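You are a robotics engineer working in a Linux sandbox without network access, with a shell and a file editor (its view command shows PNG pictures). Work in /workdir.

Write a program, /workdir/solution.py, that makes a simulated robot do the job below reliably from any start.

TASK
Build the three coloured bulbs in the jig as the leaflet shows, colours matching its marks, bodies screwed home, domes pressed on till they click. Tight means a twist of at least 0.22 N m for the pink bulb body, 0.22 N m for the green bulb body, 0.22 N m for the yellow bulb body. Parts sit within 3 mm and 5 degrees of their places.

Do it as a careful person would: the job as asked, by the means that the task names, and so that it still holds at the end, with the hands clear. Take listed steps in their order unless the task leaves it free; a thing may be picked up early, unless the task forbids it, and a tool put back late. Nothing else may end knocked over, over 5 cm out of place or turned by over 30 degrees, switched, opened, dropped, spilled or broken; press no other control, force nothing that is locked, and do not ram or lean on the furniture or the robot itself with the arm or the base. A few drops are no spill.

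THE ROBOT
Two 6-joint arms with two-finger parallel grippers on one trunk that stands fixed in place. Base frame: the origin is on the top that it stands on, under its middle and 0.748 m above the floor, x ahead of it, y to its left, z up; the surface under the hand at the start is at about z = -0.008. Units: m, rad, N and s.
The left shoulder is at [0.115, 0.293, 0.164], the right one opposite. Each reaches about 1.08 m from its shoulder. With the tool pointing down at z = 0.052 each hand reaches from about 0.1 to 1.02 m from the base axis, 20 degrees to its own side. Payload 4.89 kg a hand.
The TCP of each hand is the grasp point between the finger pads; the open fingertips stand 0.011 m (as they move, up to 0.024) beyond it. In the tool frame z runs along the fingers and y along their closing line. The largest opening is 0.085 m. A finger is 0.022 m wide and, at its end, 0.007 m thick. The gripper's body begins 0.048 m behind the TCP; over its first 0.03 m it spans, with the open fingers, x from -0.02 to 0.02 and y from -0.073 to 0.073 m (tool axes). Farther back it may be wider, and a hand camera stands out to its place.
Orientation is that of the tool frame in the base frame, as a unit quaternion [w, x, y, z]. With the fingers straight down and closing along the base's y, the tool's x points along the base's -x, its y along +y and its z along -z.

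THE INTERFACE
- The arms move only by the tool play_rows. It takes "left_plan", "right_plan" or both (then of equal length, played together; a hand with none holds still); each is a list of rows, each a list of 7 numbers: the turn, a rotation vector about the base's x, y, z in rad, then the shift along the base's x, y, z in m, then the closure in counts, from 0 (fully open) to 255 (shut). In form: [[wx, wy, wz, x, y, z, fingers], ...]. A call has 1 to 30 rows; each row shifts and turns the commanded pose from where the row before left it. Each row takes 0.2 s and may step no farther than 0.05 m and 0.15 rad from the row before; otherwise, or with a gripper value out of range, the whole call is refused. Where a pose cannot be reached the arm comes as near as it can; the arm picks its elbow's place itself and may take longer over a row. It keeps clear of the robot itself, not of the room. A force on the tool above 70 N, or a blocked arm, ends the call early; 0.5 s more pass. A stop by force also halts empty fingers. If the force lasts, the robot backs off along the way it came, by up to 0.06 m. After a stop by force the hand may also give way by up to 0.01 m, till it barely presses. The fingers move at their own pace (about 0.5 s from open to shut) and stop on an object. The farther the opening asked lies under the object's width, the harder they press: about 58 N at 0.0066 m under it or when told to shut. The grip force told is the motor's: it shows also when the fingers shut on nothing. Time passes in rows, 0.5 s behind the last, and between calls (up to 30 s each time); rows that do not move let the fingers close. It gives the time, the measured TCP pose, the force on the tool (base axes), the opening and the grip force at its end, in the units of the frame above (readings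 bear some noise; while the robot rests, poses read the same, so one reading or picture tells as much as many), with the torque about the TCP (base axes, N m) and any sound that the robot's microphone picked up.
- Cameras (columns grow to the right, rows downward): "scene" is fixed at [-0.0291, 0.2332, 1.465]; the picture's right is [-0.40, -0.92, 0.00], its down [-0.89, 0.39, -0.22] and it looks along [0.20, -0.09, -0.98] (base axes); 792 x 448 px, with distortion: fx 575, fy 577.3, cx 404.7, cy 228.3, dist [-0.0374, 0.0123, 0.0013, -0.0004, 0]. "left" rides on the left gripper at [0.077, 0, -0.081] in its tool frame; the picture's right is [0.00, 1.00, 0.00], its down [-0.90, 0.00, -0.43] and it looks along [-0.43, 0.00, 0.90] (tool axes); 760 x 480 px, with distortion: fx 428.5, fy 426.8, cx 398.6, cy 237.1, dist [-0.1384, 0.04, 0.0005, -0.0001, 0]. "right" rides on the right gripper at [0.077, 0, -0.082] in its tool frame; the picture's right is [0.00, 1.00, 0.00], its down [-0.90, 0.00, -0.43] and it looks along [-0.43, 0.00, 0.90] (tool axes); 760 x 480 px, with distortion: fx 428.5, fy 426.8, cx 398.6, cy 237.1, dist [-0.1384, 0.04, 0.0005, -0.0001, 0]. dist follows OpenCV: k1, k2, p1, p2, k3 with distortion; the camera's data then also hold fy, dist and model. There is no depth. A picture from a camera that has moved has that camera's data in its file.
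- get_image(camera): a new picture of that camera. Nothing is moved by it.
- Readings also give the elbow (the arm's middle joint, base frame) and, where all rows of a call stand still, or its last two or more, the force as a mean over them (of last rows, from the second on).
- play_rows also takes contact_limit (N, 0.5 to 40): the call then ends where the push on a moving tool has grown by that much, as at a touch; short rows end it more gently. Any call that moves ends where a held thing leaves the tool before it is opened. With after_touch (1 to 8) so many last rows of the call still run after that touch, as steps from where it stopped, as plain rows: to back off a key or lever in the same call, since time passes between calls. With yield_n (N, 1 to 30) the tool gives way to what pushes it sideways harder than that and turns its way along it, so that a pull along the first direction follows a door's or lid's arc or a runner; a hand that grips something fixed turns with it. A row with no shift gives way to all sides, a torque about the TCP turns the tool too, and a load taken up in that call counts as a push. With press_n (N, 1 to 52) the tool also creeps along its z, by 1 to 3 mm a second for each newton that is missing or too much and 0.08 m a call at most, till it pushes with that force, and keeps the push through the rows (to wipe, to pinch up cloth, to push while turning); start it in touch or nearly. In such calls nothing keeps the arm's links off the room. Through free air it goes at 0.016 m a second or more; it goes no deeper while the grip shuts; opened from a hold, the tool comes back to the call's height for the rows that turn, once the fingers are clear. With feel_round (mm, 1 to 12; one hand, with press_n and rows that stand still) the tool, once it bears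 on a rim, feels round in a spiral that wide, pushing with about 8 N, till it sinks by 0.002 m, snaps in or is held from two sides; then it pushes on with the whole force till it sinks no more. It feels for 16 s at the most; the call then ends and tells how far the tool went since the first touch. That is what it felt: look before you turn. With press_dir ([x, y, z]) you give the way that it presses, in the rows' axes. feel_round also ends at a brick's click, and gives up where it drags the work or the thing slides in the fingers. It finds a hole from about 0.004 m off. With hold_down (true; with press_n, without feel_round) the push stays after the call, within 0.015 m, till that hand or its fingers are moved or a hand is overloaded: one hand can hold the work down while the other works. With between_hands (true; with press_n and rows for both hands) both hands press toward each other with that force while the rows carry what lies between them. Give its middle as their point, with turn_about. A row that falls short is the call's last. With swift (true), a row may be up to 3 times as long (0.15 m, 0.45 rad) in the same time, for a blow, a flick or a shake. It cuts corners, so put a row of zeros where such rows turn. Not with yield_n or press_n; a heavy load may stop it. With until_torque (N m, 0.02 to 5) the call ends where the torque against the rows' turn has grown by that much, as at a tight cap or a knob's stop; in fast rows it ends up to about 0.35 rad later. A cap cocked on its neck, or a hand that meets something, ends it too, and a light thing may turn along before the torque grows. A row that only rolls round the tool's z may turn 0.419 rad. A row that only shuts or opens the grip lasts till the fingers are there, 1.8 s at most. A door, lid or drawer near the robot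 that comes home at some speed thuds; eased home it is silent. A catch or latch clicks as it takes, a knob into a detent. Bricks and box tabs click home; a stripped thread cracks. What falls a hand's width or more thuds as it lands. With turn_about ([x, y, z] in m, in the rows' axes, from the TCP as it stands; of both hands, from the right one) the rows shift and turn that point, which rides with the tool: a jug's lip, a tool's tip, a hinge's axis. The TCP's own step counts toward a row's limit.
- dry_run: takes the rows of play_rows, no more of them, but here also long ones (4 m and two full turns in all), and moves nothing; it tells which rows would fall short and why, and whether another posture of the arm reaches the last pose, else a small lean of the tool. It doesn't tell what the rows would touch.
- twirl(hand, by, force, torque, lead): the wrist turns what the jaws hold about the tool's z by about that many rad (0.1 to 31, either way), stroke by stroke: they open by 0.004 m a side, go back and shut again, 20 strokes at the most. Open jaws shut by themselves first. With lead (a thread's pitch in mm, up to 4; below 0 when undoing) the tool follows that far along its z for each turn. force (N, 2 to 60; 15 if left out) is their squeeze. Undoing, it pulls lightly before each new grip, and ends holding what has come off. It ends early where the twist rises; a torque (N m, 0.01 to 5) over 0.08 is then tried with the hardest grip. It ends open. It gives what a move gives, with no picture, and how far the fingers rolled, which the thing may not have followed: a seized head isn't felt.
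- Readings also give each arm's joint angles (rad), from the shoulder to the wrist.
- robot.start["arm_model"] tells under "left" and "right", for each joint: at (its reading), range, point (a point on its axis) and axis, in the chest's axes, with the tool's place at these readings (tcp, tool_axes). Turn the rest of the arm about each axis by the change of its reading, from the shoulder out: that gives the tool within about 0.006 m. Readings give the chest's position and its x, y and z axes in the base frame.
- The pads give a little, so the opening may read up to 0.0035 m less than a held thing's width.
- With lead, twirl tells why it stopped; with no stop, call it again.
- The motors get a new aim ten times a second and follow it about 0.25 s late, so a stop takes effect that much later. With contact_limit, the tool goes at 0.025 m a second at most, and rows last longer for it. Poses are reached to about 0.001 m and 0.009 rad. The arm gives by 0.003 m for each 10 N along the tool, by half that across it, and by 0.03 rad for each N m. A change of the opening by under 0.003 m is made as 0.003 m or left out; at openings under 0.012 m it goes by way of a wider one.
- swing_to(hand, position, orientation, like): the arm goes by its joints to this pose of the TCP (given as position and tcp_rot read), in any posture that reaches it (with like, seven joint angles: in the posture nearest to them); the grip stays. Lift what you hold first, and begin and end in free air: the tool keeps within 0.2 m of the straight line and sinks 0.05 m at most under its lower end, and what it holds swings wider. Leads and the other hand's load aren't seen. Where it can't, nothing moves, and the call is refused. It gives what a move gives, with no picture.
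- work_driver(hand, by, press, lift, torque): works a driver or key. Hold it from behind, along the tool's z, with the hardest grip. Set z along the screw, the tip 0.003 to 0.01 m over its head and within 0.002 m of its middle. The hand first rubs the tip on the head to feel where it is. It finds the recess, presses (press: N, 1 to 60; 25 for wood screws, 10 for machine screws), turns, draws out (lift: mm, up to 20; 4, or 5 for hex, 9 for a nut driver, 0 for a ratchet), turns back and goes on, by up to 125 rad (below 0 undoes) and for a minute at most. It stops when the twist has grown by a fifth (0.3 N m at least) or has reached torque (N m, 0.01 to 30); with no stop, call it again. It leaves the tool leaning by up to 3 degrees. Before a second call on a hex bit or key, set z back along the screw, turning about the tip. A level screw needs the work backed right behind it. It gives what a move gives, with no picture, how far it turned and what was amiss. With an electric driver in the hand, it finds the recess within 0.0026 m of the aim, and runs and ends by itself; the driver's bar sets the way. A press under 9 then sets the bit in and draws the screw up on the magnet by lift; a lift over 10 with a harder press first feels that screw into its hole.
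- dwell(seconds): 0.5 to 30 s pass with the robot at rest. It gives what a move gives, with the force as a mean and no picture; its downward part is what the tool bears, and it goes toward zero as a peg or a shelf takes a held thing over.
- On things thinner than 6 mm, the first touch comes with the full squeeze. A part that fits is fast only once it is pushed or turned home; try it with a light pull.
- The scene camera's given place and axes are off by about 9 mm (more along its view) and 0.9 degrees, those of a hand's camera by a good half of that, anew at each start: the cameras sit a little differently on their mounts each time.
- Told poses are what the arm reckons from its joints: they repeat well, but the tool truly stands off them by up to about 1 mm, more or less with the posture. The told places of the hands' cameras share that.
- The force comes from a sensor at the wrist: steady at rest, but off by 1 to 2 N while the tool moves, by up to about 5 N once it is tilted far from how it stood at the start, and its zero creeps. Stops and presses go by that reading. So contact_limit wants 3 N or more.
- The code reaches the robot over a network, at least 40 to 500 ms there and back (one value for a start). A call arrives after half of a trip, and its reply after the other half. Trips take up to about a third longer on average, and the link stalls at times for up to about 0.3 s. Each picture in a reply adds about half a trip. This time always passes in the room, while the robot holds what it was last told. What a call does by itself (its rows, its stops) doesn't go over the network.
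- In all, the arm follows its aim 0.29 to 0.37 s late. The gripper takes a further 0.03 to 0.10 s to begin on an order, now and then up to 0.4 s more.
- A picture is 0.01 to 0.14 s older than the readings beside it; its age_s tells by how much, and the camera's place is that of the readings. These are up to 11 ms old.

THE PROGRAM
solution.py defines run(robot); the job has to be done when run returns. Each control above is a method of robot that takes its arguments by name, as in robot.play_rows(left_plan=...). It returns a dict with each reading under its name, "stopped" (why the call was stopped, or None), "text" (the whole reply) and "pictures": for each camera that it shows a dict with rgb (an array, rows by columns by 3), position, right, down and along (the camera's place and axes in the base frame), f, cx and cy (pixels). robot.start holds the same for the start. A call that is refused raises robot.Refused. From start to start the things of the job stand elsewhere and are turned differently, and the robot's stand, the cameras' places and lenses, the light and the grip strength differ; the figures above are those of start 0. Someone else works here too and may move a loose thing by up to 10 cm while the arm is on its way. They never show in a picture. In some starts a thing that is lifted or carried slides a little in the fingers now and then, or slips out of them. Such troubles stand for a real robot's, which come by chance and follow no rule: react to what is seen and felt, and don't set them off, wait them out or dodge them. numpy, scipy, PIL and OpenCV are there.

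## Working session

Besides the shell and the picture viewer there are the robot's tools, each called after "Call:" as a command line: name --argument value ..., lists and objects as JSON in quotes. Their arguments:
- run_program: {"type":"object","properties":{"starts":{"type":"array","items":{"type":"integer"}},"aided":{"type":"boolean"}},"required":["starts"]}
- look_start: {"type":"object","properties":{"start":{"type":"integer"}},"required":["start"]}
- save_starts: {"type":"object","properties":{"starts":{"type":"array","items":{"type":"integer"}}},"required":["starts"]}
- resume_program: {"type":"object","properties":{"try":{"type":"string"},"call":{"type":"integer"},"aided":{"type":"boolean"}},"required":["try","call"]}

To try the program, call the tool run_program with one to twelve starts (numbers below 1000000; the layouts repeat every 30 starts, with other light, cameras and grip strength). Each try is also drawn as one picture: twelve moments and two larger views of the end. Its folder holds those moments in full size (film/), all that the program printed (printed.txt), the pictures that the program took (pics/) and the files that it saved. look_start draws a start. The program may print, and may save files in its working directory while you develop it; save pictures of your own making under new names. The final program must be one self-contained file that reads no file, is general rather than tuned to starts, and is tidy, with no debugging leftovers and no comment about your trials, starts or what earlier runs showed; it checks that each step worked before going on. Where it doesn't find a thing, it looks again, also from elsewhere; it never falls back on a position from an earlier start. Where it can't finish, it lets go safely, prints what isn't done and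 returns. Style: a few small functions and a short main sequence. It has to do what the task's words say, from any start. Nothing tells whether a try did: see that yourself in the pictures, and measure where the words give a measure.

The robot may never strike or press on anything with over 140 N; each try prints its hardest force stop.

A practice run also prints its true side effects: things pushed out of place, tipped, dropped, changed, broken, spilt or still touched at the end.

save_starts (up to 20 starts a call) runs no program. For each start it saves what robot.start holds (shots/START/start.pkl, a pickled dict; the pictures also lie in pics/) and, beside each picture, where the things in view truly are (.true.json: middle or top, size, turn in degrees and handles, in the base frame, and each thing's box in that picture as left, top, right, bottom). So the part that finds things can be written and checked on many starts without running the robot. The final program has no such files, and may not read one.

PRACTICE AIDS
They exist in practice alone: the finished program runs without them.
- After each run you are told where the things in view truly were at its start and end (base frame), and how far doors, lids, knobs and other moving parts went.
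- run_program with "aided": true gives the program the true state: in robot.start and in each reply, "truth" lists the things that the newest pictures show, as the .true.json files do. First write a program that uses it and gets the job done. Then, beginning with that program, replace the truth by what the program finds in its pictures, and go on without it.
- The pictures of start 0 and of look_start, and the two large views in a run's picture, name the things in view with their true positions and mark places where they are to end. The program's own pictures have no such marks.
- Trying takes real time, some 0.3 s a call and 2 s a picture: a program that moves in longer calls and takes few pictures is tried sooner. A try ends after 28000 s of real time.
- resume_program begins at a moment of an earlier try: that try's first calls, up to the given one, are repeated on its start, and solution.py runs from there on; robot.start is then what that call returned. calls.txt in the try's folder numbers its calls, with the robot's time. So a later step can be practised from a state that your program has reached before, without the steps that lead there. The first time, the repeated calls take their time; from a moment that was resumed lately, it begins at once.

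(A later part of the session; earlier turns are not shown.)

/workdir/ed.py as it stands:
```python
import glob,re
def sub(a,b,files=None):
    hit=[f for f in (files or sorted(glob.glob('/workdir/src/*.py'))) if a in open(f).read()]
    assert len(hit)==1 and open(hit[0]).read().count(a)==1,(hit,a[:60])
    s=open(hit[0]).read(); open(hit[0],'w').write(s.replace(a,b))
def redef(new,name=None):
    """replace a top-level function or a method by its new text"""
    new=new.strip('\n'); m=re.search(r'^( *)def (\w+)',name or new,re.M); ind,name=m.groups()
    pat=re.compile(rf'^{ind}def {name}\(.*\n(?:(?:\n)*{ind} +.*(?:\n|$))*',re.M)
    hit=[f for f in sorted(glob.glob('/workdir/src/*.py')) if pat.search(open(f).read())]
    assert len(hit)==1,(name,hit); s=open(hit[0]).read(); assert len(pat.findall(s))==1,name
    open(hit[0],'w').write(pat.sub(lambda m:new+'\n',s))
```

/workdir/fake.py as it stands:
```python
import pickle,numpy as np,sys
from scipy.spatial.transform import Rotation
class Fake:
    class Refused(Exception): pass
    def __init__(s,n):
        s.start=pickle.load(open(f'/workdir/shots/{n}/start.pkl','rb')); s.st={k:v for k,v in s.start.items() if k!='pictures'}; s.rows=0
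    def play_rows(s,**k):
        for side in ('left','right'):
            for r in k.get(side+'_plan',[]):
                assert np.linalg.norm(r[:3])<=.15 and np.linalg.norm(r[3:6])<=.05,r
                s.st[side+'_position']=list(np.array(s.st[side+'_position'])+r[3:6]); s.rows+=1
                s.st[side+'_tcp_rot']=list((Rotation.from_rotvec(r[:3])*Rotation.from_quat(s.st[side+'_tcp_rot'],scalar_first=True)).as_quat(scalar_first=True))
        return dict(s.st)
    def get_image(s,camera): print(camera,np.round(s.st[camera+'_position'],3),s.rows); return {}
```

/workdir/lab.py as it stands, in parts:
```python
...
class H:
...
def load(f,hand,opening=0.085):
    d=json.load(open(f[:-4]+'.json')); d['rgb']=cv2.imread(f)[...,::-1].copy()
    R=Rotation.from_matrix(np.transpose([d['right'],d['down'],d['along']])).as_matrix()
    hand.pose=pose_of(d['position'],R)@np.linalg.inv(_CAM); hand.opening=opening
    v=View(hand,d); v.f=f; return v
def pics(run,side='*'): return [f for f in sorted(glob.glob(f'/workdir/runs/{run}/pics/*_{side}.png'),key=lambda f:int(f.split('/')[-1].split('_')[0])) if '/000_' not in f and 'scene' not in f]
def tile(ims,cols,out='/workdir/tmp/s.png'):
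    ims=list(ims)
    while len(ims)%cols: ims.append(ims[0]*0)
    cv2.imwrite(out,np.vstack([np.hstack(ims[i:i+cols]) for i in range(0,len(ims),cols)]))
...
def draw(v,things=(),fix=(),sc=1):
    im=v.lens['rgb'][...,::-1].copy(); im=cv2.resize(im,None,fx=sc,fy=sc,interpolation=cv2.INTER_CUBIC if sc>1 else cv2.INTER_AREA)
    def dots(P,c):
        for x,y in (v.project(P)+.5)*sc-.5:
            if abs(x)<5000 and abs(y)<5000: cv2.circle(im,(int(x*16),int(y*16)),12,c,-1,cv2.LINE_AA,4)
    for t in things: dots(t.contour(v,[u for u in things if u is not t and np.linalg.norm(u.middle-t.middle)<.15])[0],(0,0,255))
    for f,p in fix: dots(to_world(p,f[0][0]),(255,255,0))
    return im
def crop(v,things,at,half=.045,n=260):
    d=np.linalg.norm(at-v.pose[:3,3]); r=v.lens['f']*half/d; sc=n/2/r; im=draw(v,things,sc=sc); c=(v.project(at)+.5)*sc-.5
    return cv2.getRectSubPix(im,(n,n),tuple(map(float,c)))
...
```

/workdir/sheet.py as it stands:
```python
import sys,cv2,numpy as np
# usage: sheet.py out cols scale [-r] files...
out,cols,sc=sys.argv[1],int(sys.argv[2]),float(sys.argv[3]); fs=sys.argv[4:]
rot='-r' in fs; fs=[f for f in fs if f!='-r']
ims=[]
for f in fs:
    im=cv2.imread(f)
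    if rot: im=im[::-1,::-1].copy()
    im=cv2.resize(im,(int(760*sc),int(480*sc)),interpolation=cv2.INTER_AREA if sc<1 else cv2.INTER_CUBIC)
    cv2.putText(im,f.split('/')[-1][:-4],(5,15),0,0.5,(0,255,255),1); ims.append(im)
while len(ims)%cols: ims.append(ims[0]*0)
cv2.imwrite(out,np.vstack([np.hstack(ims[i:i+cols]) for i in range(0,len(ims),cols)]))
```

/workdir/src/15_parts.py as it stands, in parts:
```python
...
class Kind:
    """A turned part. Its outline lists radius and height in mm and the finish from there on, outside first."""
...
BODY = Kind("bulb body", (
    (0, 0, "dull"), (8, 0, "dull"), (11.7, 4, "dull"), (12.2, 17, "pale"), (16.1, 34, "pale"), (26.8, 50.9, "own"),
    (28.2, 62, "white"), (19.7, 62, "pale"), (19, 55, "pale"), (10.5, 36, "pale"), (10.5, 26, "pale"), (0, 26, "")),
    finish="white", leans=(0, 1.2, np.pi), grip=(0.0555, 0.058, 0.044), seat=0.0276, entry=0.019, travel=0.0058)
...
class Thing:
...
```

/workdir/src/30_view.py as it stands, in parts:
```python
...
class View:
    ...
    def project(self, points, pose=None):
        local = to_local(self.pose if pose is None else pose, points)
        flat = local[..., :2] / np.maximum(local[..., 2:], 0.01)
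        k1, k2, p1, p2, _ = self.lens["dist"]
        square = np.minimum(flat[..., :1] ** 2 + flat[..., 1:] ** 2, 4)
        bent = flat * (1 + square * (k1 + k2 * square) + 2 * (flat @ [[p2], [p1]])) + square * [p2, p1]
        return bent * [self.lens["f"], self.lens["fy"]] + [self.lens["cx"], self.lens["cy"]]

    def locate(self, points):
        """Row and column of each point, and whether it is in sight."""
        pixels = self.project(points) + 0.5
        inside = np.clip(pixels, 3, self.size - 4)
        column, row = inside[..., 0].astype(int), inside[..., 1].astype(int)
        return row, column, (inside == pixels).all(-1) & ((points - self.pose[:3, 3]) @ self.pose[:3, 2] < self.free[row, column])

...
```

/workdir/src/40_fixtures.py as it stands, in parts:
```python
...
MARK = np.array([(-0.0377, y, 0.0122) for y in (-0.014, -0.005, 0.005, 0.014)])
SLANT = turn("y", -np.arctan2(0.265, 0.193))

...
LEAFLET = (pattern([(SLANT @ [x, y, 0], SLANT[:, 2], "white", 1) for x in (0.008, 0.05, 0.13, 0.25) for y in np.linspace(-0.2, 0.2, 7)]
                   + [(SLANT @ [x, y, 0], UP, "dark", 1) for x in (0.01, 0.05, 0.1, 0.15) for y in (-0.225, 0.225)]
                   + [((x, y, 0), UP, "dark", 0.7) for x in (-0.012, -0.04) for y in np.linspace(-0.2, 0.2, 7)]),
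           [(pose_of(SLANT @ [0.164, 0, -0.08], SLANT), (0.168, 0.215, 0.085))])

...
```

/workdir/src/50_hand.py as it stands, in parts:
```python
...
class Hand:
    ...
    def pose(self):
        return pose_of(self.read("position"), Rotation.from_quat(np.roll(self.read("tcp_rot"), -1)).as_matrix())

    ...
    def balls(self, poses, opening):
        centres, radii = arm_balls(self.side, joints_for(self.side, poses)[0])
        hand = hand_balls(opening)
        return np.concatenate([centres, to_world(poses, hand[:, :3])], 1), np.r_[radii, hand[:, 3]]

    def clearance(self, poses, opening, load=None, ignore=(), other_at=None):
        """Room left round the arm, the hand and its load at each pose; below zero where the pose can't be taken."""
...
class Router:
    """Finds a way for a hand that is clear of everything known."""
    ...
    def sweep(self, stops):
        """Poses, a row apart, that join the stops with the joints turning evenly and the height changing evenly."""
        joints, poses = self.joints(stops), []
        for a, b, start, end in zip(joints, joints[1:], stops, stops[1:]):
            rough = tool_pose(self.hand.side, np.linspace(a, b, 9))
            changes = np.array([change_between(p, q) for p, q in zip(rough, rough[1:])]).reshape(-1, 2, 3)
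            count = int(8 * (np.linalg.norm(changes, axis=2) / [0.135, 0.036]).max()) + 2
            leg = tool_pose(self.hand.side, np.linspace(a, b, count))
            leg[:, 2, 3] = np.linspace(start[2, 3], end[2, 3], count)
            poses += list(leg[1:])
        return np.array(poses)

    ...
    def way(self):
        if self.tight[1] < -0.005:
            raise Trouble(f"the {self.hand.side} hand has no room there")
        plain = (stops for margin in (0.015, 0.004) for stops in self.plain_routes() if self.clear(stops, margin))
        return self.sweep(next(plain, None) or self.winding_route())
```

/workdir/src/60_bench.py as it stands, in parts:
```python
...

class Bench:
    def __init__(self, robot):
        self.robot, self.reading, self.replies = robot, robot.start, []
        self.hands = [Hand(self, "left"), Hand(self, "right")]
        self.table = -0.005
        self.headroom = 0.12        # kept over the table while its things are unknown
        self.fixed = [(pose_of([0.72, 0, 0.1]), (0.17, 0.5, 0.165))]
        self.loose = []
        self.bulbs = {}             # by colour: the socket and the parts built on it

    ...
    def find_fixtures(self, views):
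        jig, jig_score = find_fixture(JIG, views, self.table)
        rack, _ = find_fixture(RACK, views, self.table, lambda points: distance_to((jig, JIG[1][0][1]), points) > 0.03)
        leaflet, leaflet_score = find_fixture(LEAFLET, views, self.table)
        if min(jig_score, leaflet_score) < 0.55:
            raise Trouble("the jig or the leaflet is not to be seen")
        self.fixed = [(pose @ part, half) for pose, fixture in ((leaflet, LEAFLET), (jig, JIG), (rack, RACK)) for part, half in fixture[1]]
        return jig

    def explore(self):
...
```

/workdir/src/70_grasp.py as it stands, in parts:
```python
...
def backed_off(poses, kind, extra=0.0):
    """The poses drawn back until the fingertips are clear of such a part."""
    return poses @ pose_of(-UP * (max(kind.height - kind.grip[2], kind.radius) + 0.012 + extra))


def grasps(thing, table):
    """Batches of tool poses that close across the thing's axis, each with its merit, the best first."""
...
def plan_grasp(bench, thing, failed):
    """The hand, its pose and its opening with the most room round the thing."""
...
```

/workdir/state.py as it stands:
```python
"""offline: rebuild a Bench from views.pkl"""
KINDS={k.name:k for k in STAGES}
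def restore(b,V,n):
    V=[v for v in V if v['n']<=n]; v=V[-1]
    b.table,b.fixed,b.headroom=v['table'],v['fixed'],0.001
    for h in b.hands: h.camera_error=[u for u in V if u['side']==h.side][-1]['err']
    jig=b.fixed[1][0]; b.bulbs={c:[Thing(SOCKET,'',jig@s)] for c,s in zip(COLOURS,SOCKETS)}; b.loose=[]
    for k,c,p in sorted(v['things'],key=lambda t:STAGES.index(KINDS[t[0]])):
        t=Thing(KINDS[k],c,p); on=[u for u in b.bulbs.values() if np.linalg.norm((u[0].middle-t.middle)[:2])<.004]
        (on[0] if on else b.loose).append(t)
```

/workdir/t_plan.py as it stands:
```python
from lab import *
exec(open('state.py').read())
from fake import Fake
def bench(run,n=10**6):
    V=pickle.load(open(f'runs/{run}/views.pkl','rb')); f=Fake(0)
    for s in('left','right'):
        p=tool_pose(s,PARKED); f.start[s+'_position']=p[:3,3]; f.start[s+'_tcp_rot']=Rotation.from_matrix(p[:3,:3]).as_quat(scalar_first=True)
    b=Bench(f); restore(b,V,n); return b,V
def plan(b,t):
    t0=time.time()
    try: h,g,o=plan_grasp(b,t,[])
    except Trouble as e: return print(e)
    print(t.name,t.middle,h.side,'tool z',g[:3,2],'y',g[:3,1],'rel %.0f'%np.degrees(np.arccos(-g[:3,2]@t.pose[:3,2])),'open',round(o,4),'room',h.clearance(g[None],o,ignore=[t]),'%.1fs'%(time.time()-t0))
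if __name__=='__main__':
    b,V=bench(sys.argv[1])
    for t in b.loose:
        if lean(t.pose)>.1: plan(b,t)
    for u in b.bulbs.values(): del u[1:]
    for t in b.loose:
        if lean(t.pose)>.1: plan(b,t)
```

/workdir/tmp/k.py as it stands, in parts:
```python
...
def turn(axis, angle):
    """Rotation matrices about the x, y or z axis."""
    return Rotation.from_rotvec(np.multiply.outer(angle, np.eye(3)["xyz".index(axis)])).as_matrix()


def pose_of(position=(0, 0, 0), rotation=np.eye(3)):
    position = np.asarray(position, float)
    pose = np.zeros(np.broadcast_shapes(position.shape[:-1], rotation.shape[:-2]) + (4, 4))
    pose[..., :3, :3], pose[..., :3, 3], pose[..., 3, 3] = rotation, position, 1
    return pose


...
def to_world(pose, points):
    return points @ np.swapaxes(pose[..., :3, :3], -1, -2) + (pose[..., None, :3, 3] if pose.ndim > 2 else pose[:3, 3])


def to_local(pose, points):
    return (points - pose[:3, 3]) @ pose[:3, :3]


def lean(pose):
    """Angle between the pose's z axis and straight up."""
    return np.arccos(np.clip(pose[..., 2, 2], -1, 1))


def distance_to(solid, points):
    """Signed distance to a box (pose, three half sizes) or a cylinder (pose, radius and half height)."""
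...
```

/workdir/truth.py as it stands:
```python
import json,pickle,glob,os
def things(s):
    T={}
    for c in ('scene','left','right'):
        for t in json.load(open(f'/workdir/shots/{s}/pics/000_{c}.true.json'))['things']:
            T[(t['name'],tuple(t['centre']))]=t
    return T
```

Call:
run_program --starts '[9,15,20,3]' --aided true

```text
start 9: the program ran to its end; ended at 1072 s after 487 calls; force stops 1, the hardest at 70 N; side effects: none; picture: runs/016_start9/film.png
truly, at the start (base frame, m): bulb driver middle [0.258, -0.2, 0.019], turned -90.0 degrees; heat sink middle [0.139, -0.031, 0.0], turned 101.0 degrees; pink light disc middle [0.431, -0.478, -0.002], turned 12.0 degrees; bulb driver middle [0.463, 0.269, 0.019], turned 75.0 degrees; heat sink middle [0.128, 0.227, 0.0], turned 165.0 degrees; green light disc middle [0.239, -0.147, -0.002], turned 30.0 degrees; bulb driver middle [0.423, 0.373, 0.019], turned 150.0 degrees; heat sink middle [0.347, 0.201, 0.0], turned -165.0 degrees; yellow light disc middle [0.535, -0.266, -0.002], turned 32.0 degrees; pink bulb body middle [0.414, -0.338, 0.023], turned 156.0 degrees; pink bulb dome middle [0.578, -0.437, 0.013], turned -118.0 degrees; green bulb body middle [0.388, -0.093, 0.016], turned 95.0 degrees; green bulb dome middle [0.2, -0.287, 0.013], turned 136.0 degrees; yellow bulb body middle [0.279, 0.138, 0.023], turned -165.0 degrees; yellow bulb dome middle [0.23, -0.473, 0.013], turned -4.0 degrees; leaflet middle [0.675, -0.027, 0.125], turned -75.0 degrees
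truly, at the end (base frame, m): heat sink middle [0.341, -0.177, 0.078], turned 134.0 degrees; yellow light disc middle [0.341, -0.176, 0.091], turned 46.0 degrees; pink bulb body middle [0.305, 0.02, 0.045], turned 36.0 degrees; pink bulb dome middle [0.305, 0.02, 0.097], turned -61.0 degrees; green bulb body middle [0.322, -0.078, 0.045], turned 169.0 degrees; green bulb dome middle [0.322, -0.078, 0.097], turned 165.0 degrees; yellow bulb body middle [0.34, -0.177, 0.045], turned -15.0 degrees; yellow bulb dome middle [0.381, -0.46, 0.013], turned -5.0 degrees
Trying again: the right hand did not arrive: stopped in row 26 (right hand): the force on the tool passed its limit at 70 N (the readings are from after the stop); the commanded pose is now the measured one.
Trying again: the left arm finds no clear way.
py", line 791, in winding_route
    raise Trouble(f"the {self.hand.side} arm finds no clear way")
<run_path>.Trouble: the left arm finds no clear way
 [5, 5, 4] cpu 53 wall 774

start 15: the program ran to its end; ended at 171 s after 69 calls; force stops 0; side effects: none; picture: runs/016_start15/film.png
truly, at the start (base frame, m): bulb driver middle [0.229, 0.153, 0.019], turned 65.0 degrees; heat sink middle [0.156, 0.029, 0.0], turned -146.0 degrees; pink light disc middle [0.36, -0.504, -0.002], turned -44.0 degrees; bulb driver middle [0.466, 0.239, 0.019], turned -167.0 degrees; heat sink middle [0.509, 0.024, 0.0], turned -85.0 degrees; green light disc middle [0.505, -0.285, -0.002], turned -89.0 degrees; heat sink middle [0.144, 0.156, 0.0], turned -49.0 degrees; yellow light disc middle [0.173, -0.253, -0.002], turned -74.0 degrees; pink bulb body middle [0.299, 0.107, 0.023], turned 133.0 degrees; pink bulb dome middle [0.374, -0.348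, 0.013], turned -1.0 degrees; green bulb body middle [0.358, -0.139, 0.012], turned 6.0 degrees; green bulb dome middle [0.059, -0.247, 0.013], turned -142.0 degrees; yellow bulb body middle [0.243, 0.233, 0.023], turned 116.0 degrees; yellow bulb dome middle [0.15, -0.117, 0.013], turned 47.0 degrees; leaflet middle [0.67, -0.155, 0.125], turned -90.0 degrees
truly, at the end (base frame, m): bulb driver middle [0.229, 0.153, 0.019], turned 65.0 degrees; heat sink middle [0.156, 0.029, 0.0], turned -146.0 degrees; pink light disc middle [0.36, -0.504, -0.002], turned -44.0 degrees; bulb driver middle [0.466, 0.239, 0.019], turned -167.0 degrees; heat sink middle [0.509, 0.024, 0.0], turned -85.0 degrees; green light disc middle [0.505, -0.285, -0.002], turned -89.0 degrees; bulb driver middle [0.165, 0.296, 0.019], turned 21.0 degrees; heat sink middle [0.144, 0.156, 0.0], turned -49.0 degrees; yellow light disc middle [0.173, -0.253, -0.002], turned -74.0 degrees; pink bulb body middle [0.299, 0.107, 0.023], turned 133.0 degrees; pink bulb dome middle [0.374, -0.348, 0.013], turned -1.0 degrees; green bulb body middle [0.358, -0.139, 0.012], turned 6.0 degrees; green bulb dome middle [0.059, -0.247, 0.013], turned -142.0 degrees; yellow bulb body middle [0.243, 0.233, 0.023], turned 116.0 degrees; yellow bulb dome middle [0.15, -0.117, 0.013], turned 47.0 degrees
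ion.py", line 978, in plan_grasp
    raise Trouble(f"no hand can get at the {thing.name}")
<run_path>.Trouble: no hand can get at the green bulb body
 [0, 0, 0] cpu 27 wall 130

start 20: the program ran to its end; ended at 734 s after 310 calls; force stops 1, the hardest at 70 N; side effects: none; picture: runs/016_start20/film.png
truly, at the start (base frame, m): bulb driver middle [0.247, 0.253, 0.019], turned 177.0 degrees; heat sink middle [0.308, 0.355, 0.0], turned -33.0 degrees; pink light disc middle [-0.039, -0.174, -0.001], turned -167.0 degrees; bulb driver middle [0.472, 0.049, 0.019], turned -47.0 degrees; heat sink middle [0.344, 0.142, 0.0], turned 20.0 degrees; green light disc middle [0.362, -0.327, -0.001], turned -157.0 degrees; bulb driver middle [0.25, 0.17, 0.019], turned 142.0 degrees; heat sink middle [0.422, 0.259, 0.0], turned -161.0 degrees; yellow light disc middle [-0.075, -0.441, -0.001], turned 180.0 degrees; pink bulb body middle [0.403, -0.251, 0.024], turned -161.0 degrees; pink bulb dome middle [0.455, -0.15, 0.014], turned 119.0 degrees; green bulb body middle [0.14, 0.054, 0.024], turned 75.0 degrees; green bulb dome middle [0.343, -0.441, 0.014], turned 32.0 degrees; yellow bulb body middle [0.158, 0.231, 0.024], turned 57.0 degrees; yellow bulb dome middle [0.254, -0.37, 0.014], turned -141.0 degrees; leaflet middle [0.644, -0.141, 0.125], turned -95.0 degrees
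truly, at the end (base frame, m): bulb driver middle [0.25, -0.173, 0.067], turned 147.0 degrees; pink light disc middle [-0.039, -0.174, -0.001], turned -167.0 degrees; bulb driver middle [0.271, -0.075, 0.067], turned -77.0 degrees; heat sink middle [0.292, 0.023, 0.078], turned 4.0 degrees; green light disc middle [0.362, -0.327, -0.001], turned -157.0 degrees; bulb driver middle [0.292, 0.023, 0.067], turned 127.0 degrees; heat sink middle [0.271, -0.075, 0.078], turned 154.0 degrees; yellow light disc middle [-0.075, -0.441, -0.001], turned 180.0 degrees; pink bulb body middle [0.292, 0.023, 0.046], turned 71.0 degrees; pink bulb dome middle [0.455, -0.15, 0.014], turned 119.0 degrees; green bulb body middle [0.271, -0.075, 0.046], turned -45.0 degrees; yellow bulb body middle [0.25, -0.173, 0.046], turned -163.0 degrees; yellow bulb dome middle [0.254, -0.37, 0.014], turned -141.0 degrees
Trying again: the heat sink is not where it was.
ow 24 (right hand): the force on the tool passed its limit at 70 N (the readings are from after the stop); the commanded pose is now the measured one
 [3, 3, 2] cpu 36 wall 487

start 3: the program ran to its end; ended at 1159 s after 503 calls; force stops 0; side effects: none; picture: runs/016_start3/film.png
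truly, at the start (base frame, m): bulb driver middle [0.304, 0.41, 0.024], turned 115.0 degrees; heat sink middle [0.345, 0.312, 0.005], turned 15.0 degrees; pink light disc middle [0.282, -0.387, 0.003], turned 28.0 degrees; bulb driver middle [0.203, 0.042, 0.024], turned -57.0 degrees; green light disc middle [0.467, -0.094, 0.003], turned -64.0 degrees; bulb driver middle [0.285, 0.354, 0.024], turned 84.0 degrees; heat sink middle [0.476, 0.209, 0.005], turned -40.0 degrees; yellow light disc middle [0.349, -0.146, 0.003], turned 89.0 degrees; pink bulb body middle [0.148, 0.119, 0.028], turned 174.0 degrees; pink bulb dome middle [0.325, -0.255, 0.018], turned 161.0 degrees; green bulb body middle [0.176, -0.051, 0.028], turned -163.0 degrees; green bulb dome middle [0.592, -0.241, 0.018], turned 106.0 degrees; yellow bulb dome middle [0.194, -0.167, 0.018], turned -6.0 degrees; leaflet middle [0.689, 0.138, 0.13], turned -85.0 degrees
truly, at the end (base frame, m): bulb driver middle [0.322, -0.034, 0.072], turned -1.0 degrees; heat sink middle [0.322, -0.034, 0.083], turned -30.0 degrees; pink light disc middle [0.289, 0.164, 0.096], turned 58.0 degrees; bulb driver middle [0.289, 0.164, 0.072], turned -43.0 degrees; heat sink middle [0.289, 0.163, 0.083], turned 17.0 degrees; bulb driver middle [0.305, 0.065, 0.072], turned 66.0 degrees; heat sink middle [0.305, 0.066, 0.083], turned -68.0 degrees; pink bulb body middle [0.289, 0.164, 0.05], turned 9.0 degrees; pink bulb dome middle [0.289, 0.164, 0.102], turned -137.0 degrees; green bulb body middle [0.305, 0.065, 0.05], turned 17.0 degrees; green bulb dome middle [0.305, 0.065, 0.102], turned 151.0 degrees; yellow bulb body middle [0.322, -0.033, 0.05], turned 61.0 degrees; yellow bulb dome middle [0.322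, -0.033, 0.102], turned 7.0 degrees
END [5, 5, 5] cpu 28 wall 803
```

```bash
cd /workdir && cat > lg.sh <<'E'
#!/bin/sh
# lg.sh run [before] [after]
grep -B${2:-3} -A${3:-3} -E "TROUBLE|STOPPED" runs/$1/log.txt | sed -e 's/| true \[[^]]*\]//; s/(the readings.*measured one//; s/fitted //' | cut -c1-220
E
chmod +x lg.sh; ./lg.sh 016_start9 4 3; echo; ./lg.sh 016_start20 2 2; ls runs/016_start20/film
```

```text
  765.6 c326 feel False off [0.8, 0.3, -0.2] F [ 1.1 -0.1  0.1]
  767.8 c327 feel True off [0.7, 0.2, 4.1] F [ 1.2 -0.6  1. ]
  771.1 c330 check_built heat sink sc 0.71 d [1.1, 0.9, 0.1] lean 0.3  tilt 0 err [-0.2, 0.8, -0.4]
  771.1 c330 plan_grasp ==== heat sink [ 0.128  0.228 -0.001] right tilt 0 open 0.068
  793.4 c336 STOPPED stopped in row 26 (right hand): the force on the tool passed its limit at 70 N (the readings are from after the stop); the commanded pose is now the m
  799.0 c336 TROUBLE in take_hold : the right hand did not arrive: stopped in row 26 (right hand): the force on the tool passed its limit at 70 N  ['0.76', '0.77', '0.77'] [([0.588, -0.134, 0.12], 0.0675, 0.0)]
  815.0 c344 find_parts  heat sink [0.128 0.228 0.001] 0 sc 0.70
  815.0 c344 plan_grasp ==== heat sink [ 0.128  0.228 -0.001] right tilt 0 open 0.068
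  820.0 c347 confirm heat sink sc 0.77 d [-0.1, -0.2, 0.0] lean 0.0  tilt 0 err [-0.4, 0.5, -0.5]
--
 1061.4 c481 feel False off [-0.1, -0.1, 0.2] F [ 0.8 -0.1 -1. ]
 1063.6 c483 check_load yellow bulb dome sc 0.53 0.63 0.70 lean 4.7 0.0544 8.4  tilt 0 err [-0.4, 0.4, -1.7]
 1068.5 c485 feel False off [-0.5, -0.5, -0.5] F [ 0.6 -0.1  0.6]
 1072.4 c487 plan_grasp ==== yellow bulb dome [ 0.38  -0.46   0.013] right tilt 0 open 0.077
 1072.4 c487 TROUBLE in winding_route : the left arm finds no clear way ['0.53', '0.63', '0.70'] [([0.38, -0.455, 0.077], 0.0678, 0.0)]
 1072.4 c487 TROUBLE in winding_route : the left arm finds no clear way ['0.53', '0.63', '0.70'] [([0.38, -0.455, 0.077], 0.0678, 0.0)]
 1072.4 c487 CRASH Traceback (most recent call last):
  File "solution.py", line 1216, in build
    take_hold(hand, thing, grasp, opening)

  688.1 c296 plan_grasp ==== heat sink [ 0.307  0.354 -0.   ] right tilt 0 open 0.068
  719.8 c304 confirm heat sink sc 0.00 d [0.0, 0.0, 0.0] lean 0.0  tilt 0 err [-0.7, -1.2, -0.0]
  719.8 c304 TROUBLE in take_hold : the heat sink is not where it was ['0.79', '0.79', '0.79'] [([0.307, 0.354, 0.058], 0.0673, 0.1)]
  728.4 c310 STOPPED stopped in row 24 (right hand): the force on the tool passed its limit at 70 N (the readings are from after the stop); the commanded pose is now the m
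  734.1 c310 TROUBLE in recover : the right hand did not arrive: stopped in row 24 (right hand): the force on the tool passed its limit at 70 N  ['0.79', '0.79', '0.79'] [([0.722, -0.167, 0.33], 0.0572, 0.2)]
  734.1 c310 CRASH Traceback (most recent call last):
  File "solution.py", line 1216, in build
00_0s.png
01_30s.png
02_59s.png
03_86s.png
04_120s.png
05_162s.png
06_241s.png
07_308s.png
08_390s.png
09_493s.png
10_610s.png
11_734s.png
```

View /workdir/runs/016_start20/film.png

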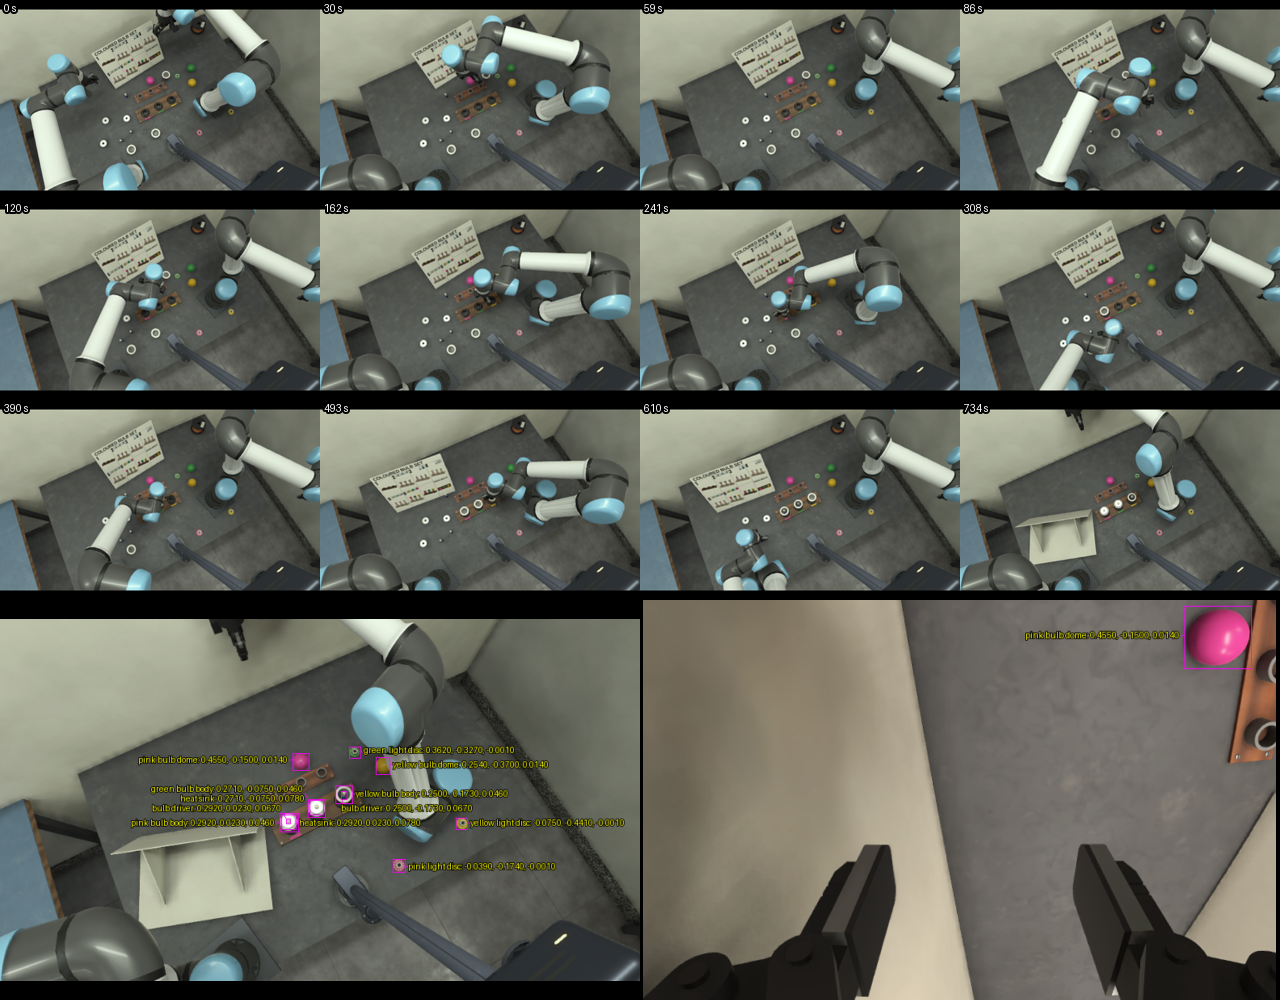

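```bash
cd /workdir && for r in 015_start0 015_start3 015_start5 015_start9 016_start9 016_start20 016_start15 016_start3; do echo $r $(grep find_fixture runs/$r/log.txt | tail -1 | cut -c25-); done; grep -E "====|winding" runs/016_start20/log.txt | cut -c1-120; python - <<'E'
from truth import things
import numpy as np
print([( s,[t['centre'][:2] for k,t in things(s).items() if k[0]=='leaflet'][:1],[t['yaw'] for k,t in things(s).items() if k[0]=='leaflet'][:1]) for s in (0,3,5,9,15,20)])
E
python sheet.py tmp/s.png 3 0.55 $(ls runs/016_start20/pics/*_right.png | sed -n '2,7p') runs/016_start9/film/09* runs/016_start9/film/11* $(ls runs/016_start9/pics/*_right.png | sed -n '6p')
```

```text
015_start0 [ 0.569 -0.067] 0.88
015_start3 [0.592 0.134] 0.89
015_start5 [ 0.583 -0.097] 0.92
015_start9 [ 0.58 -0.043] 0.93
016_start9 [ 0.581 -0.048] 0.93
016_start20 [ 0.551 -0.123] 0.88
016_start15 [ 0.579 -0.157] 0.89
016_start3 [0.593 0.133] 0.89
   88.3 c35 winding_route 3
  165.7 c67 plan_grasp ==== pink bulb body [ 0.401 -0.252  0.023] right tilt 0 open 0.077
  283.4 c109 plan_grasp ==== green bulb body [0.139 0.053 0.023] left tilt 0 open 0.077
  406.4 c159 plan_grasp ==== yellow bulb body [0.157 0.23  0.023] right tilt 0 open 0.077
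  535.7 c207 plan_grasp ==== bulb driver [0.25  0.169 0.019] left tilt 0 open 0.034
  578.8 c228 plan_grasp ==== bulb driver [0.47  0.048 0.019] left tilt 0 open 0.034
  604.1 c245 plan_grasp ==== bulb driver [0.246 0.251 0.019] left tilt 0 open 0.034
  634.0 c262 plan_grasp ==== heat sink [ 0.343  0.141 -0.   ] left tilt 0 open 0.068
  661.2 c279 plan_grasp ==== heat sink [ 0.42   0.258 -0.   ] left tilt 0 open 0.068
  688.1 c296 plan_grasp ==== heat sink [ 0.307  0.354 -0.   ] right tilt 0 open 0.068
[(0, [[0.661, -0.085]], [-102.0]), (3, [[0.689, 0.138]], [-85.0]), (5, [[0.678, -0.093]], [-89.0]), (9, [[0.675, -0.027]], [-75.0]), (15, [[0.67, -0.155]], [-90.0]), (20, [[0.644, -0.141]], [-95.0])]
```

View /workdir/tmp/s.png

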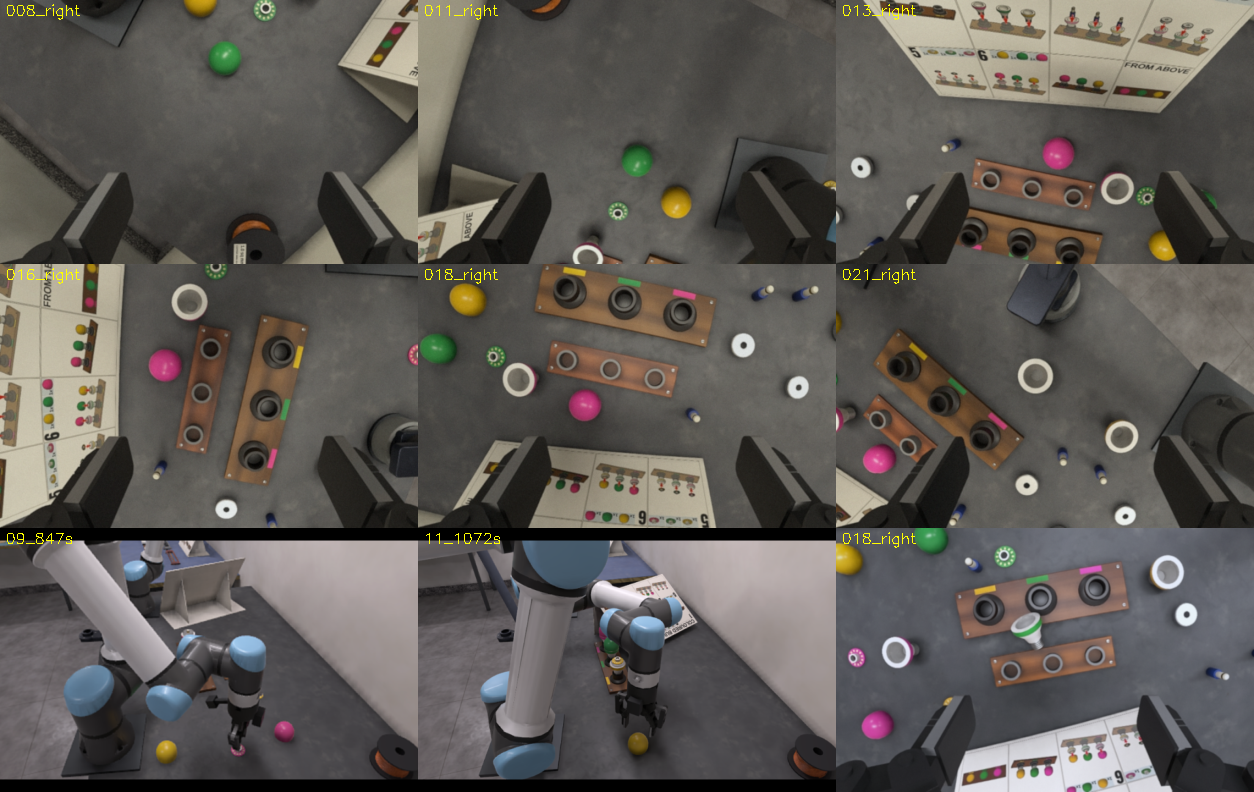

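```bash
cd /workdir && python - <<'E'
from t_plan import *
b,V=bench('016_start20',159)
t=[u for u in b.loose if u.name=='yellow bulb body'][0]
h,g,o=plan_grasp(b,t,[]); r=Router(h,backed_off(g,BODY)); W=r.way()
room=r.room(W); c,rad=h.balls(W,.07); dl=(distance_to(b.fixed[0],c)-rad).min(1)
for i in range(0,len(W),5): print(i,W[i,:3,3],room[i].round(3),dl[i].round(3))
print(b.fixed[0])
for hh in b.hands:
    m,P=next(grasps(t,b.table)); print(hh.side,hh.clearance(P,.077,ignore=[t]).max())
E
```

```text
0 [-0.2088 -0.6759  0.3095] 0.103 0.389
5 [-0.1442 -0.7551  0.2974] 0.103 0.382
10 [-0.0555 -0.8175  0.2853] 0.103 0.345
15 [ 0.0529 -0.8556  0.2732] 0.088 0.315
20 [ 0.1739 -0.8629  0.2611] 0.072 0.296
25 [ 0.2986 -0.8354  0.249 ] 0.067 0.291
30 [ 0.4163 -0.7715  0.2368] 0.071 0.302
35 [ 0.5163 -0.6732  0.2247] 0.086 0.294
40 [ 0.5881 -0.5455  0.2126] 0.101 0.148
45 [ 0.623  -0.3971  0.2005] 0.017 0.016
50 [ 0.6147 -0.2388  0.1884] 0.023 0.021
55 [ 0.5606 -0.0837  0.1763] 0.065 0.065
60 [0.4621 0.0546 0.1642] 0.099 0.144
65 [0.3244 0.163  0.1521] 0.099 0.257
70 [0.1569 0.2303 0.14  ] 0.07 0.389
(array([[ 0.5846,  0.1186, -0.8026,  0.7109],
       [-0.0698,  0.9929,  0.0959, -0.1419],
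       [ 0.8083,  0.    ,  0.5887,  0.0805],
       [ 0.    ,  0.    ,  0.    ,  1.    ]]), (0.168, 0.215, 0.085))
left -0.0008795875526684017
right 0.0586957110158274
```

```bash
cd /workdir && cat >> t_plan.py <<'E'
def views_of(run,V,sel=None):
    err={s:[u for u in V if u['side']==s][-1]['err'] for s in('left','right')}; out=[]
    for i,(v,f) in enumerate(zip(V,pics(run))):
        if sel is None or sel(i,v):
            h=H(v['side']); h.camera_error=err[v['side']]; w=load(f,h,v['opening']); w.v=v; out.append(w)
    return out
E
python - <<'E'
from t_plan import *
ims=[]
for run,idx in (('016_start20',(0,2,3)),('016_start3',(3,8,9))):
    b,V=bench(run,100); W=views_of(run,V,lambda i,v:i in idx)
    L=b.fixed[0][0]@np.linalg.inv(LEAFLET[1][0][0])
    for w in W:
        im=draw(w)
        def line(a,c,col):
            P=np.linspace(a,c,40); P=P[to_local(w.pose,P)[:,2]>.05]
            if len(P): cv2.polylines(im,[w.project(P).astype(np.int32)],False,col,1,cv2.LINE_AA)
        for ang,col in((36,(0,0,255)),(25,(0,255,255)),(15,(0,255,0))):
            C=to_world(L,np.array([[0,-.21,0],[.265*np.tan(np.radians(ang)),-.21,.265],[.265*np.tan(np.radians(ang)),.21,.265],[0,.21,0],[0,-.21,0]]))
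            for a,c in zip(C,C[1:]): line(a,c,col)
        for x,col in((.85,(255,0,0)),(.95,(255,0,255))): line(np.array([x,-1,b.table]),np.array([x,1,b.table]),col)
        ims.append(cv2.resize(im,None,fx=.62,fy=.62,interpolation=cv2.INTER_AREA))
tile(ims,3)
E
```

```text
(no output)
```

View /workdir/tmp/s.png

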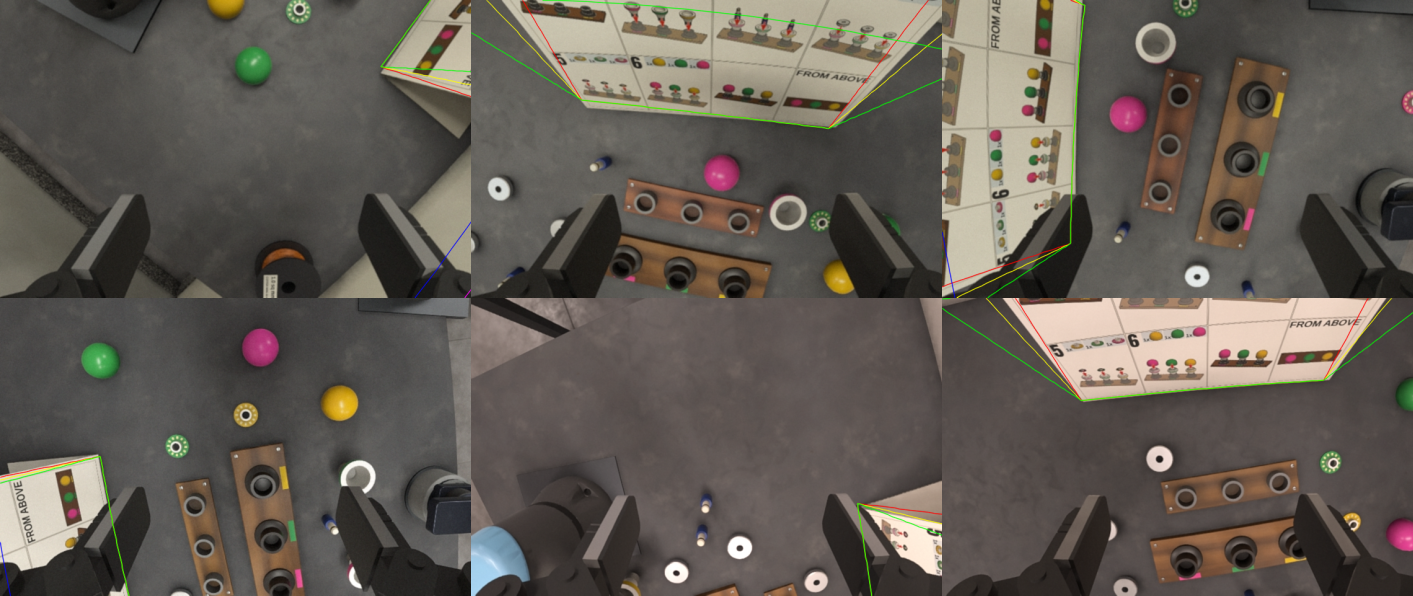

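```bash
cd /workdir; python - <<'E'
from truth import things
from lab import *
R=[]
for s in range(30):
    T=things(s); L=[t for k,t in T.items() if k[0]=='leaflet']; S=[t['centre'][:2] for k,t in T.items() if k[0] not in('leaflet',) and 'bulb' not in k[0] and 'sink' not in k[0] and 'disc' not in k[0]]
    st=pickle.load(open(f'shots/{s}/start.pkl','rb'))
    P=np.array([t['centre'] for k,t in T.items() if 'bulb' in k[0] or 'sink' in k[0] or 'disc' in k[0]])
    print(s,L and (L[0]['centre'][:2],L[0]['yaw']),S,'parts x<%.2f'%P[:,0].max(),np.round(st['left_position'],2),np.round(st['right_position'],2))
E
```

```text
0 ([0.661, -0.085], -102.0) [] parts x<0.51 [0.56 0.49 0.29] [0.47 0.04 0.31]
1 ([0.704, 0.035], -84.0) [] parts x<0.59 [0.53 0.35 0.34] [ 0.56 -0.06  0.35]
2 ([0.659, 0.153], -90.0) [] parts x<0.54 [0.46 0.49 0.28] [0.47 0.02 0.27]
3 ([0.689, 0.138], -85.0) [] parts x<0.59 [0.57 0.47 0.3 ] [0.56 0.01 0.31]
4 ([0.651, 0.048], -97.0) [] parts x<0.54 [0.56 0.53 0.31] [ 0.56 -0.06  0.28]
5 ([0.678, -0.093], -89.0) [] parts x<0.52 [0.48 0.37 0.29] [ 0.62 -0.13  0.26]
6 ([0.665, 0.197], -99.0) [] parts x<0.49 [0.32 0.77 0.28] [0.56 0.01 0.31]
7 ([0.636, -0.007], -78.0) [] parts x<0.45 [0.42 0.6  0.34] [0.47 0.09 0.34]
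8 ([0.702, -0.113], -93.0) [] parts x<0.52 [0.56 0.05 0.31] [ 0.2  -0.77  0.33]
9 ([0.675, -0.027], -75.0) [] parts x<0.58 [0.54 0.16 0.27] [ 0.55 -0.31  0.28]
10 ([0.675, 0.098], -112.0) [] parts x<0.55 [0.45 0.46 0.35] [0.47 0.03 0.31]
11 ([0.685, 0.012], -97.0) [] parts x<0.53 [0.42 0.55 0.26] [0.47 0.05 0.27]
12 ([0.639, -0.073], -100.0) [] parts x<0.63 [0.63 0.39 0.34] [ 0.59 -0.08  0.26]
13 ([0.656, 0.018], -76.0) [] parts x<0.50 [0.46 0.61 0.29] [0.39 0.04 0.31]
14 ([0.685, -0.077], -99.0) [] parts x<0.60 [0.61 0.19 0.29] [ 0.66 -0.36  0.29]
15 ([0.67, -0.155], -90.0) [] parts x<0.51 [0.5  0.39 0.35] [ 0.56 -0.    0.32]
16 ([0.653, -0.173], -85.0) [[0.668, -0.687]] parts x<0.55 [0.54 0.15 0.31] [ 0.58 -0.39  0.3 ]
17 ([0.702, 0.054], -100.0) [] parts x<0.56 [0.62 0.5  0.32] [ 0.55 -0.09  0.33]
18 ([0.675, 0.042], -108.0) [] parts x<0.55 [0.51 0.44 0.35] [0.47 0.01 0.26]
19 ([0.627, -0.028], -93.0) [] parts x<0.46 [0.48 0.36 0.26] [ 0.56 -0.01  0.31]
20 ([0.644, -0.141], -95.0) [] parts x<0.47 [0.53 0.19 0.29] [ 0.51 -0.32  0.34]
21 ([0.597, -0.274], -100.0) [] parts x<0.51 [0.56 0.06 0.32] [ 0.52 -0.37  0.35]
22 ([0.648, -0.084], -81.0) [] parts x<0.60 [ 0.39 -0.02  0.36] [ 0.52 -0.58  0.35]
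23 ([0.657, 0.036], -103.0) [] parts x<0.44 [0.5  0.37 0.28] [ 0.54 -0.14  0.35]
24 ([0.645, -0.101], -93.0) [] parts x<0.50 [0.55 0.11 0.28] [ 0.25 -0.74  0.3 ]
25 ([0.675, 0.053], -99.0) [] parts x<0.55 [0.41 0.5  0.32] [ 0.47 -0.01  0.29]
26 ([0.652, -0.078], -99.0) [] parts x<0.49 [0.46 0.48 0.26] [0.47 0.03 0.26]
27 ([0.699, 0.008], -88.0) [] parts x<0.55 [0.5  0.32 0.29] [ 0.55 -0.1   0.25]
28 ([0.621, -0.013], -82.0) [[0.832, -0.636]] parts x<0.54 [ 0.47 -0.05  0.3 ] [ 0.5  -0.62  0.28]
29 ([0.681, -0.058], -96.0) [] parts x<0.51 [0.55 0.32 0.32] [ 0.55 -0.12  0.35]
```

```bash
cd /workdir && tail -32 runs/016_start9/log.txt | grep -v "^    " | cut -c1-150; grep -E "====" runs/016_start9/log.txt | cut -c1-110; sed -n '/==== green bulb body/,/==== pink bulb body/p' runs/016_start9/log.txt | sed -e 's/| true \[[^]]*\]//' | cut -c1-140 | head -14
```

```text
  File "solution.py", line 1262, in g
  File "solution.py", line 1206, in recover
  File "solution.py", line 916, in search
  File "solution.py", line 844, in look_round
  File "solution.py", line 720, in look_from
  File "solution.py", line 713, in park
  File "solution.py", line 702, in travel
  File "solution.py", line 797, in way
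  File "solution.py", line 1262, in g
  File "solution.py", line 791, in winding_route
<run_path>.Trouble: the left arm finds no clear way
  164.9 c69 plan_grasp ==== green bulb body [ 0.388 -0.093  0.015] right tilt 20 open 0.077
  209.9 c84 plan_grasp ==== green bulb body [0.44  0.14  0.023] left tilt 0 open 0.077
  325.7 c131 plan_grasp ==== pink bulb body [ 0.414 -0.338  0.023] right tilt 0 open 0.077
  437.9 c179 plan_grasp ==== yellow bulb body [0.279 0.138 0.023] left tilt 0 open 0.077
  553.8 c227 plan_grasp ==== bulb driver [ 0.258 -0.2    0.019] right tilt 0 open 0.034
  602.7 c249 plan_grasp ==== bulb driver [0.463 0.27  0.019] left tilt 0 open 0.034
  647.1 c270 plan_grasp ==== bulb driver [0.423 0.374 0.019] left tilt 0 open 0.034
  676.0 c287 plan_grasp ==== heat sink [ 0.139 -0.031 -0.001] right tilt 0 open 0.068
  727.4 c309 plan_grasp ==== heat sink [ 0.347  0.202 -0.001] left tilt 0 open 0.068
  771.1 c330 plan_grasp ==== heat sink [ 0.128  0.228 -0.001] right tilt 0 open 0.068
  815.0 c344 plan_grasp ==== heat sink [ 0.128  0.228 -0.001] right tilt 0 open 0.068
  842.7 c361 plan_grasp ==== pink light disc [ 0.432 -0.477 -0.002] right tilt 0 open 0.041
  868.5 c378 plan_grasp ==== green light disc [ 0.239 -0.146 -0.002] right tilt 0 open 0.041
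  892.5 c395 plan_grasp ==== yellow light disc [ 0.536 -0.265 -0.002] right tilt 0 open 0.041
  916.9 c412 plan_grasp ==== pink bulb dome [ 0.578 -0.436  0.013] right tilt 0 open 0.077
  966.4 c439 plan_grasp ==== green bulb dome [ 0.2   -0.286  0.013] left tilt 0 open 0.077
 1047.5 c472 plan_grasp ==== yellow bulb dome [ 0.23  -0.473  0.013] left tilt 11 open 0.077
 1072.4 c487 plan_grasp ==== yellow bulb dome [ 0.38  -0.46   0.013] right tilt 0 open 0.077
  164.9 c69 plan_grasp ==== green bulb body [ 0.388 -0.093  0.015] right tilt 20 open 0.077
  189.2 c72 fitted confirm green bulb body sc 0.75 d [-0.1, 0.1, 0.8] lean 59.0  tilt 60 err [-0.0, -0.1, 0.2]
  193.3 c74 feel False off [-0.2, -0.3, 0.7] F [ 0.1 -0.6  0.7]
  193.3 c75 fitted confirm green bulb body sc 0.72 d [0.2, -0.0, 0.1] lean 59.1  tilt 60 err [0.2, -0.1, 0.3]
  195.6 c77 grip 0.0544 41.6
  197.2 c78 feel False off [-0.7, -0.6, 0.2] F [ 0.6 -0.4  0.2]
  201.4 c80 check_load green bulb body sc 0.81 0.82 0.82 lean 0.5 0.0544 42.0  tilt 1 err [-0.5, 1.1, -0.3]
  206.4 c82 feel True off [0.6, -0.3, 1.3] F [ 0.5 -0.5  2.6]
  209.9 c84 plan_grasp ==== green bulb body [0.44  0.14  0.023] left tilt 0 open 0.077
  235.8 c91 fitted confirm green bulb body sc 0.82 d [1.0, -0.5, -0.0] lean 0.0  tilt 0 err [-0.0, 0.5, -0.0]
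  239.9 c93 feel False off [0.4, -0.3, 1.4] F [0.7 0.1 0.6]
  239.9 c94 fitted confirm green bulb body sc 0.79 d [-0.2, 0.0, -0.0] lean 0.0  tilt 0 err [-0.3, 0.5, -0.0]
  242.4 c96 grip 0.0538 37.9
  244.2 c97 feel False off [0.5, 0.3, 0.0] F [ 0.5  0.1 -0.3]
```

```bash
cd /workdir && python - <<'E'
from ed import *
sub('SLANT = turn("y", -np.arctan2(0.265, 0.193))','SLANT = turn("y", -1.08)')
sub('[(pose_of(SLANT @ [0.164, 0, -0.08], SLANT), (0.168, 0.215, 0.085))])','[(pose_of(SLANT @ [0.15, 0, -0.08], turn("y", -1.14)), (0.175, 0.23, 0.093))])')
sub('''class Bench:''','''def walls(depth):
    return [(pose_of([depth + 1, 0, 0]), (1, 2, 2))] + [(pose_of([0, y, 0]), (2, 1, 2)) for y in (-2.02, 2.02)]


class Bench:''')
sub('self.fixed = [(pose_of([0.72, 0, 0.1]), (0.17, 0.5, 0.165))]','self.fixed = [(pose_of([0.72, 0, 0.1]), (0.19, 0.52, 0.175))] + walls(0.8)')
sub('''for part, half in fixture[1]]
''','''for part, half in fixture[1]]
        self.fixed += walls(leaflet[0, 3] + 0.22)
''')
sub('''            poses += list(leg[1:])''','''            poses += [*leg[1:], leg[-1]]''')
sub("b.table,b.fixed,b.headroom=v['table'],v['fixed'],0.001","""b.table,b.fixed,b.headroom=v['table'],list(v['fixed']),0.001
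    if b.fixed[0][1][0]==0.168:
        S=turn("y", -np.arctan2(0.265, 0.193)); L=b.fixed[0][0]@np.linalg.inv(pose_of(S@[0.164,0,-0.08],S))
        b.fixed[0]=(L@LEAFLET[1][0][0],LEAFLET[1][0][1]); b.fixed+=walls(L[0,3]+.22)""",['state.py'])
E
python - <<'E'
from t_plan import *
b,V=bench('016_start15')
t=[u for u in b.loose if lean(u.pose)>.1][0]
ims=[]
for w in views_of('016_start15',V):
    if w.locate(t.middle)[2] and np.linalg.norm(w.pose[:3,3]-t.middle)<.38:
        ring=[Thing(Kind('r',((0,0,''),(h[0],0,'a'),(h[0],h[1],'b'),(0,h[1],''))),'',p) for p,hh in b.fixed if len(hh)==2 for h in [np.array(hh)*1000]]
        ims.append(crop(w,[t]+ring,t.middle,.08,330))
tile(ims[:8],4)
E
```

```text
Traceback (most recent call last):
  File "<stdin>", line 3, in <module>
IndexError: list index out of range
```

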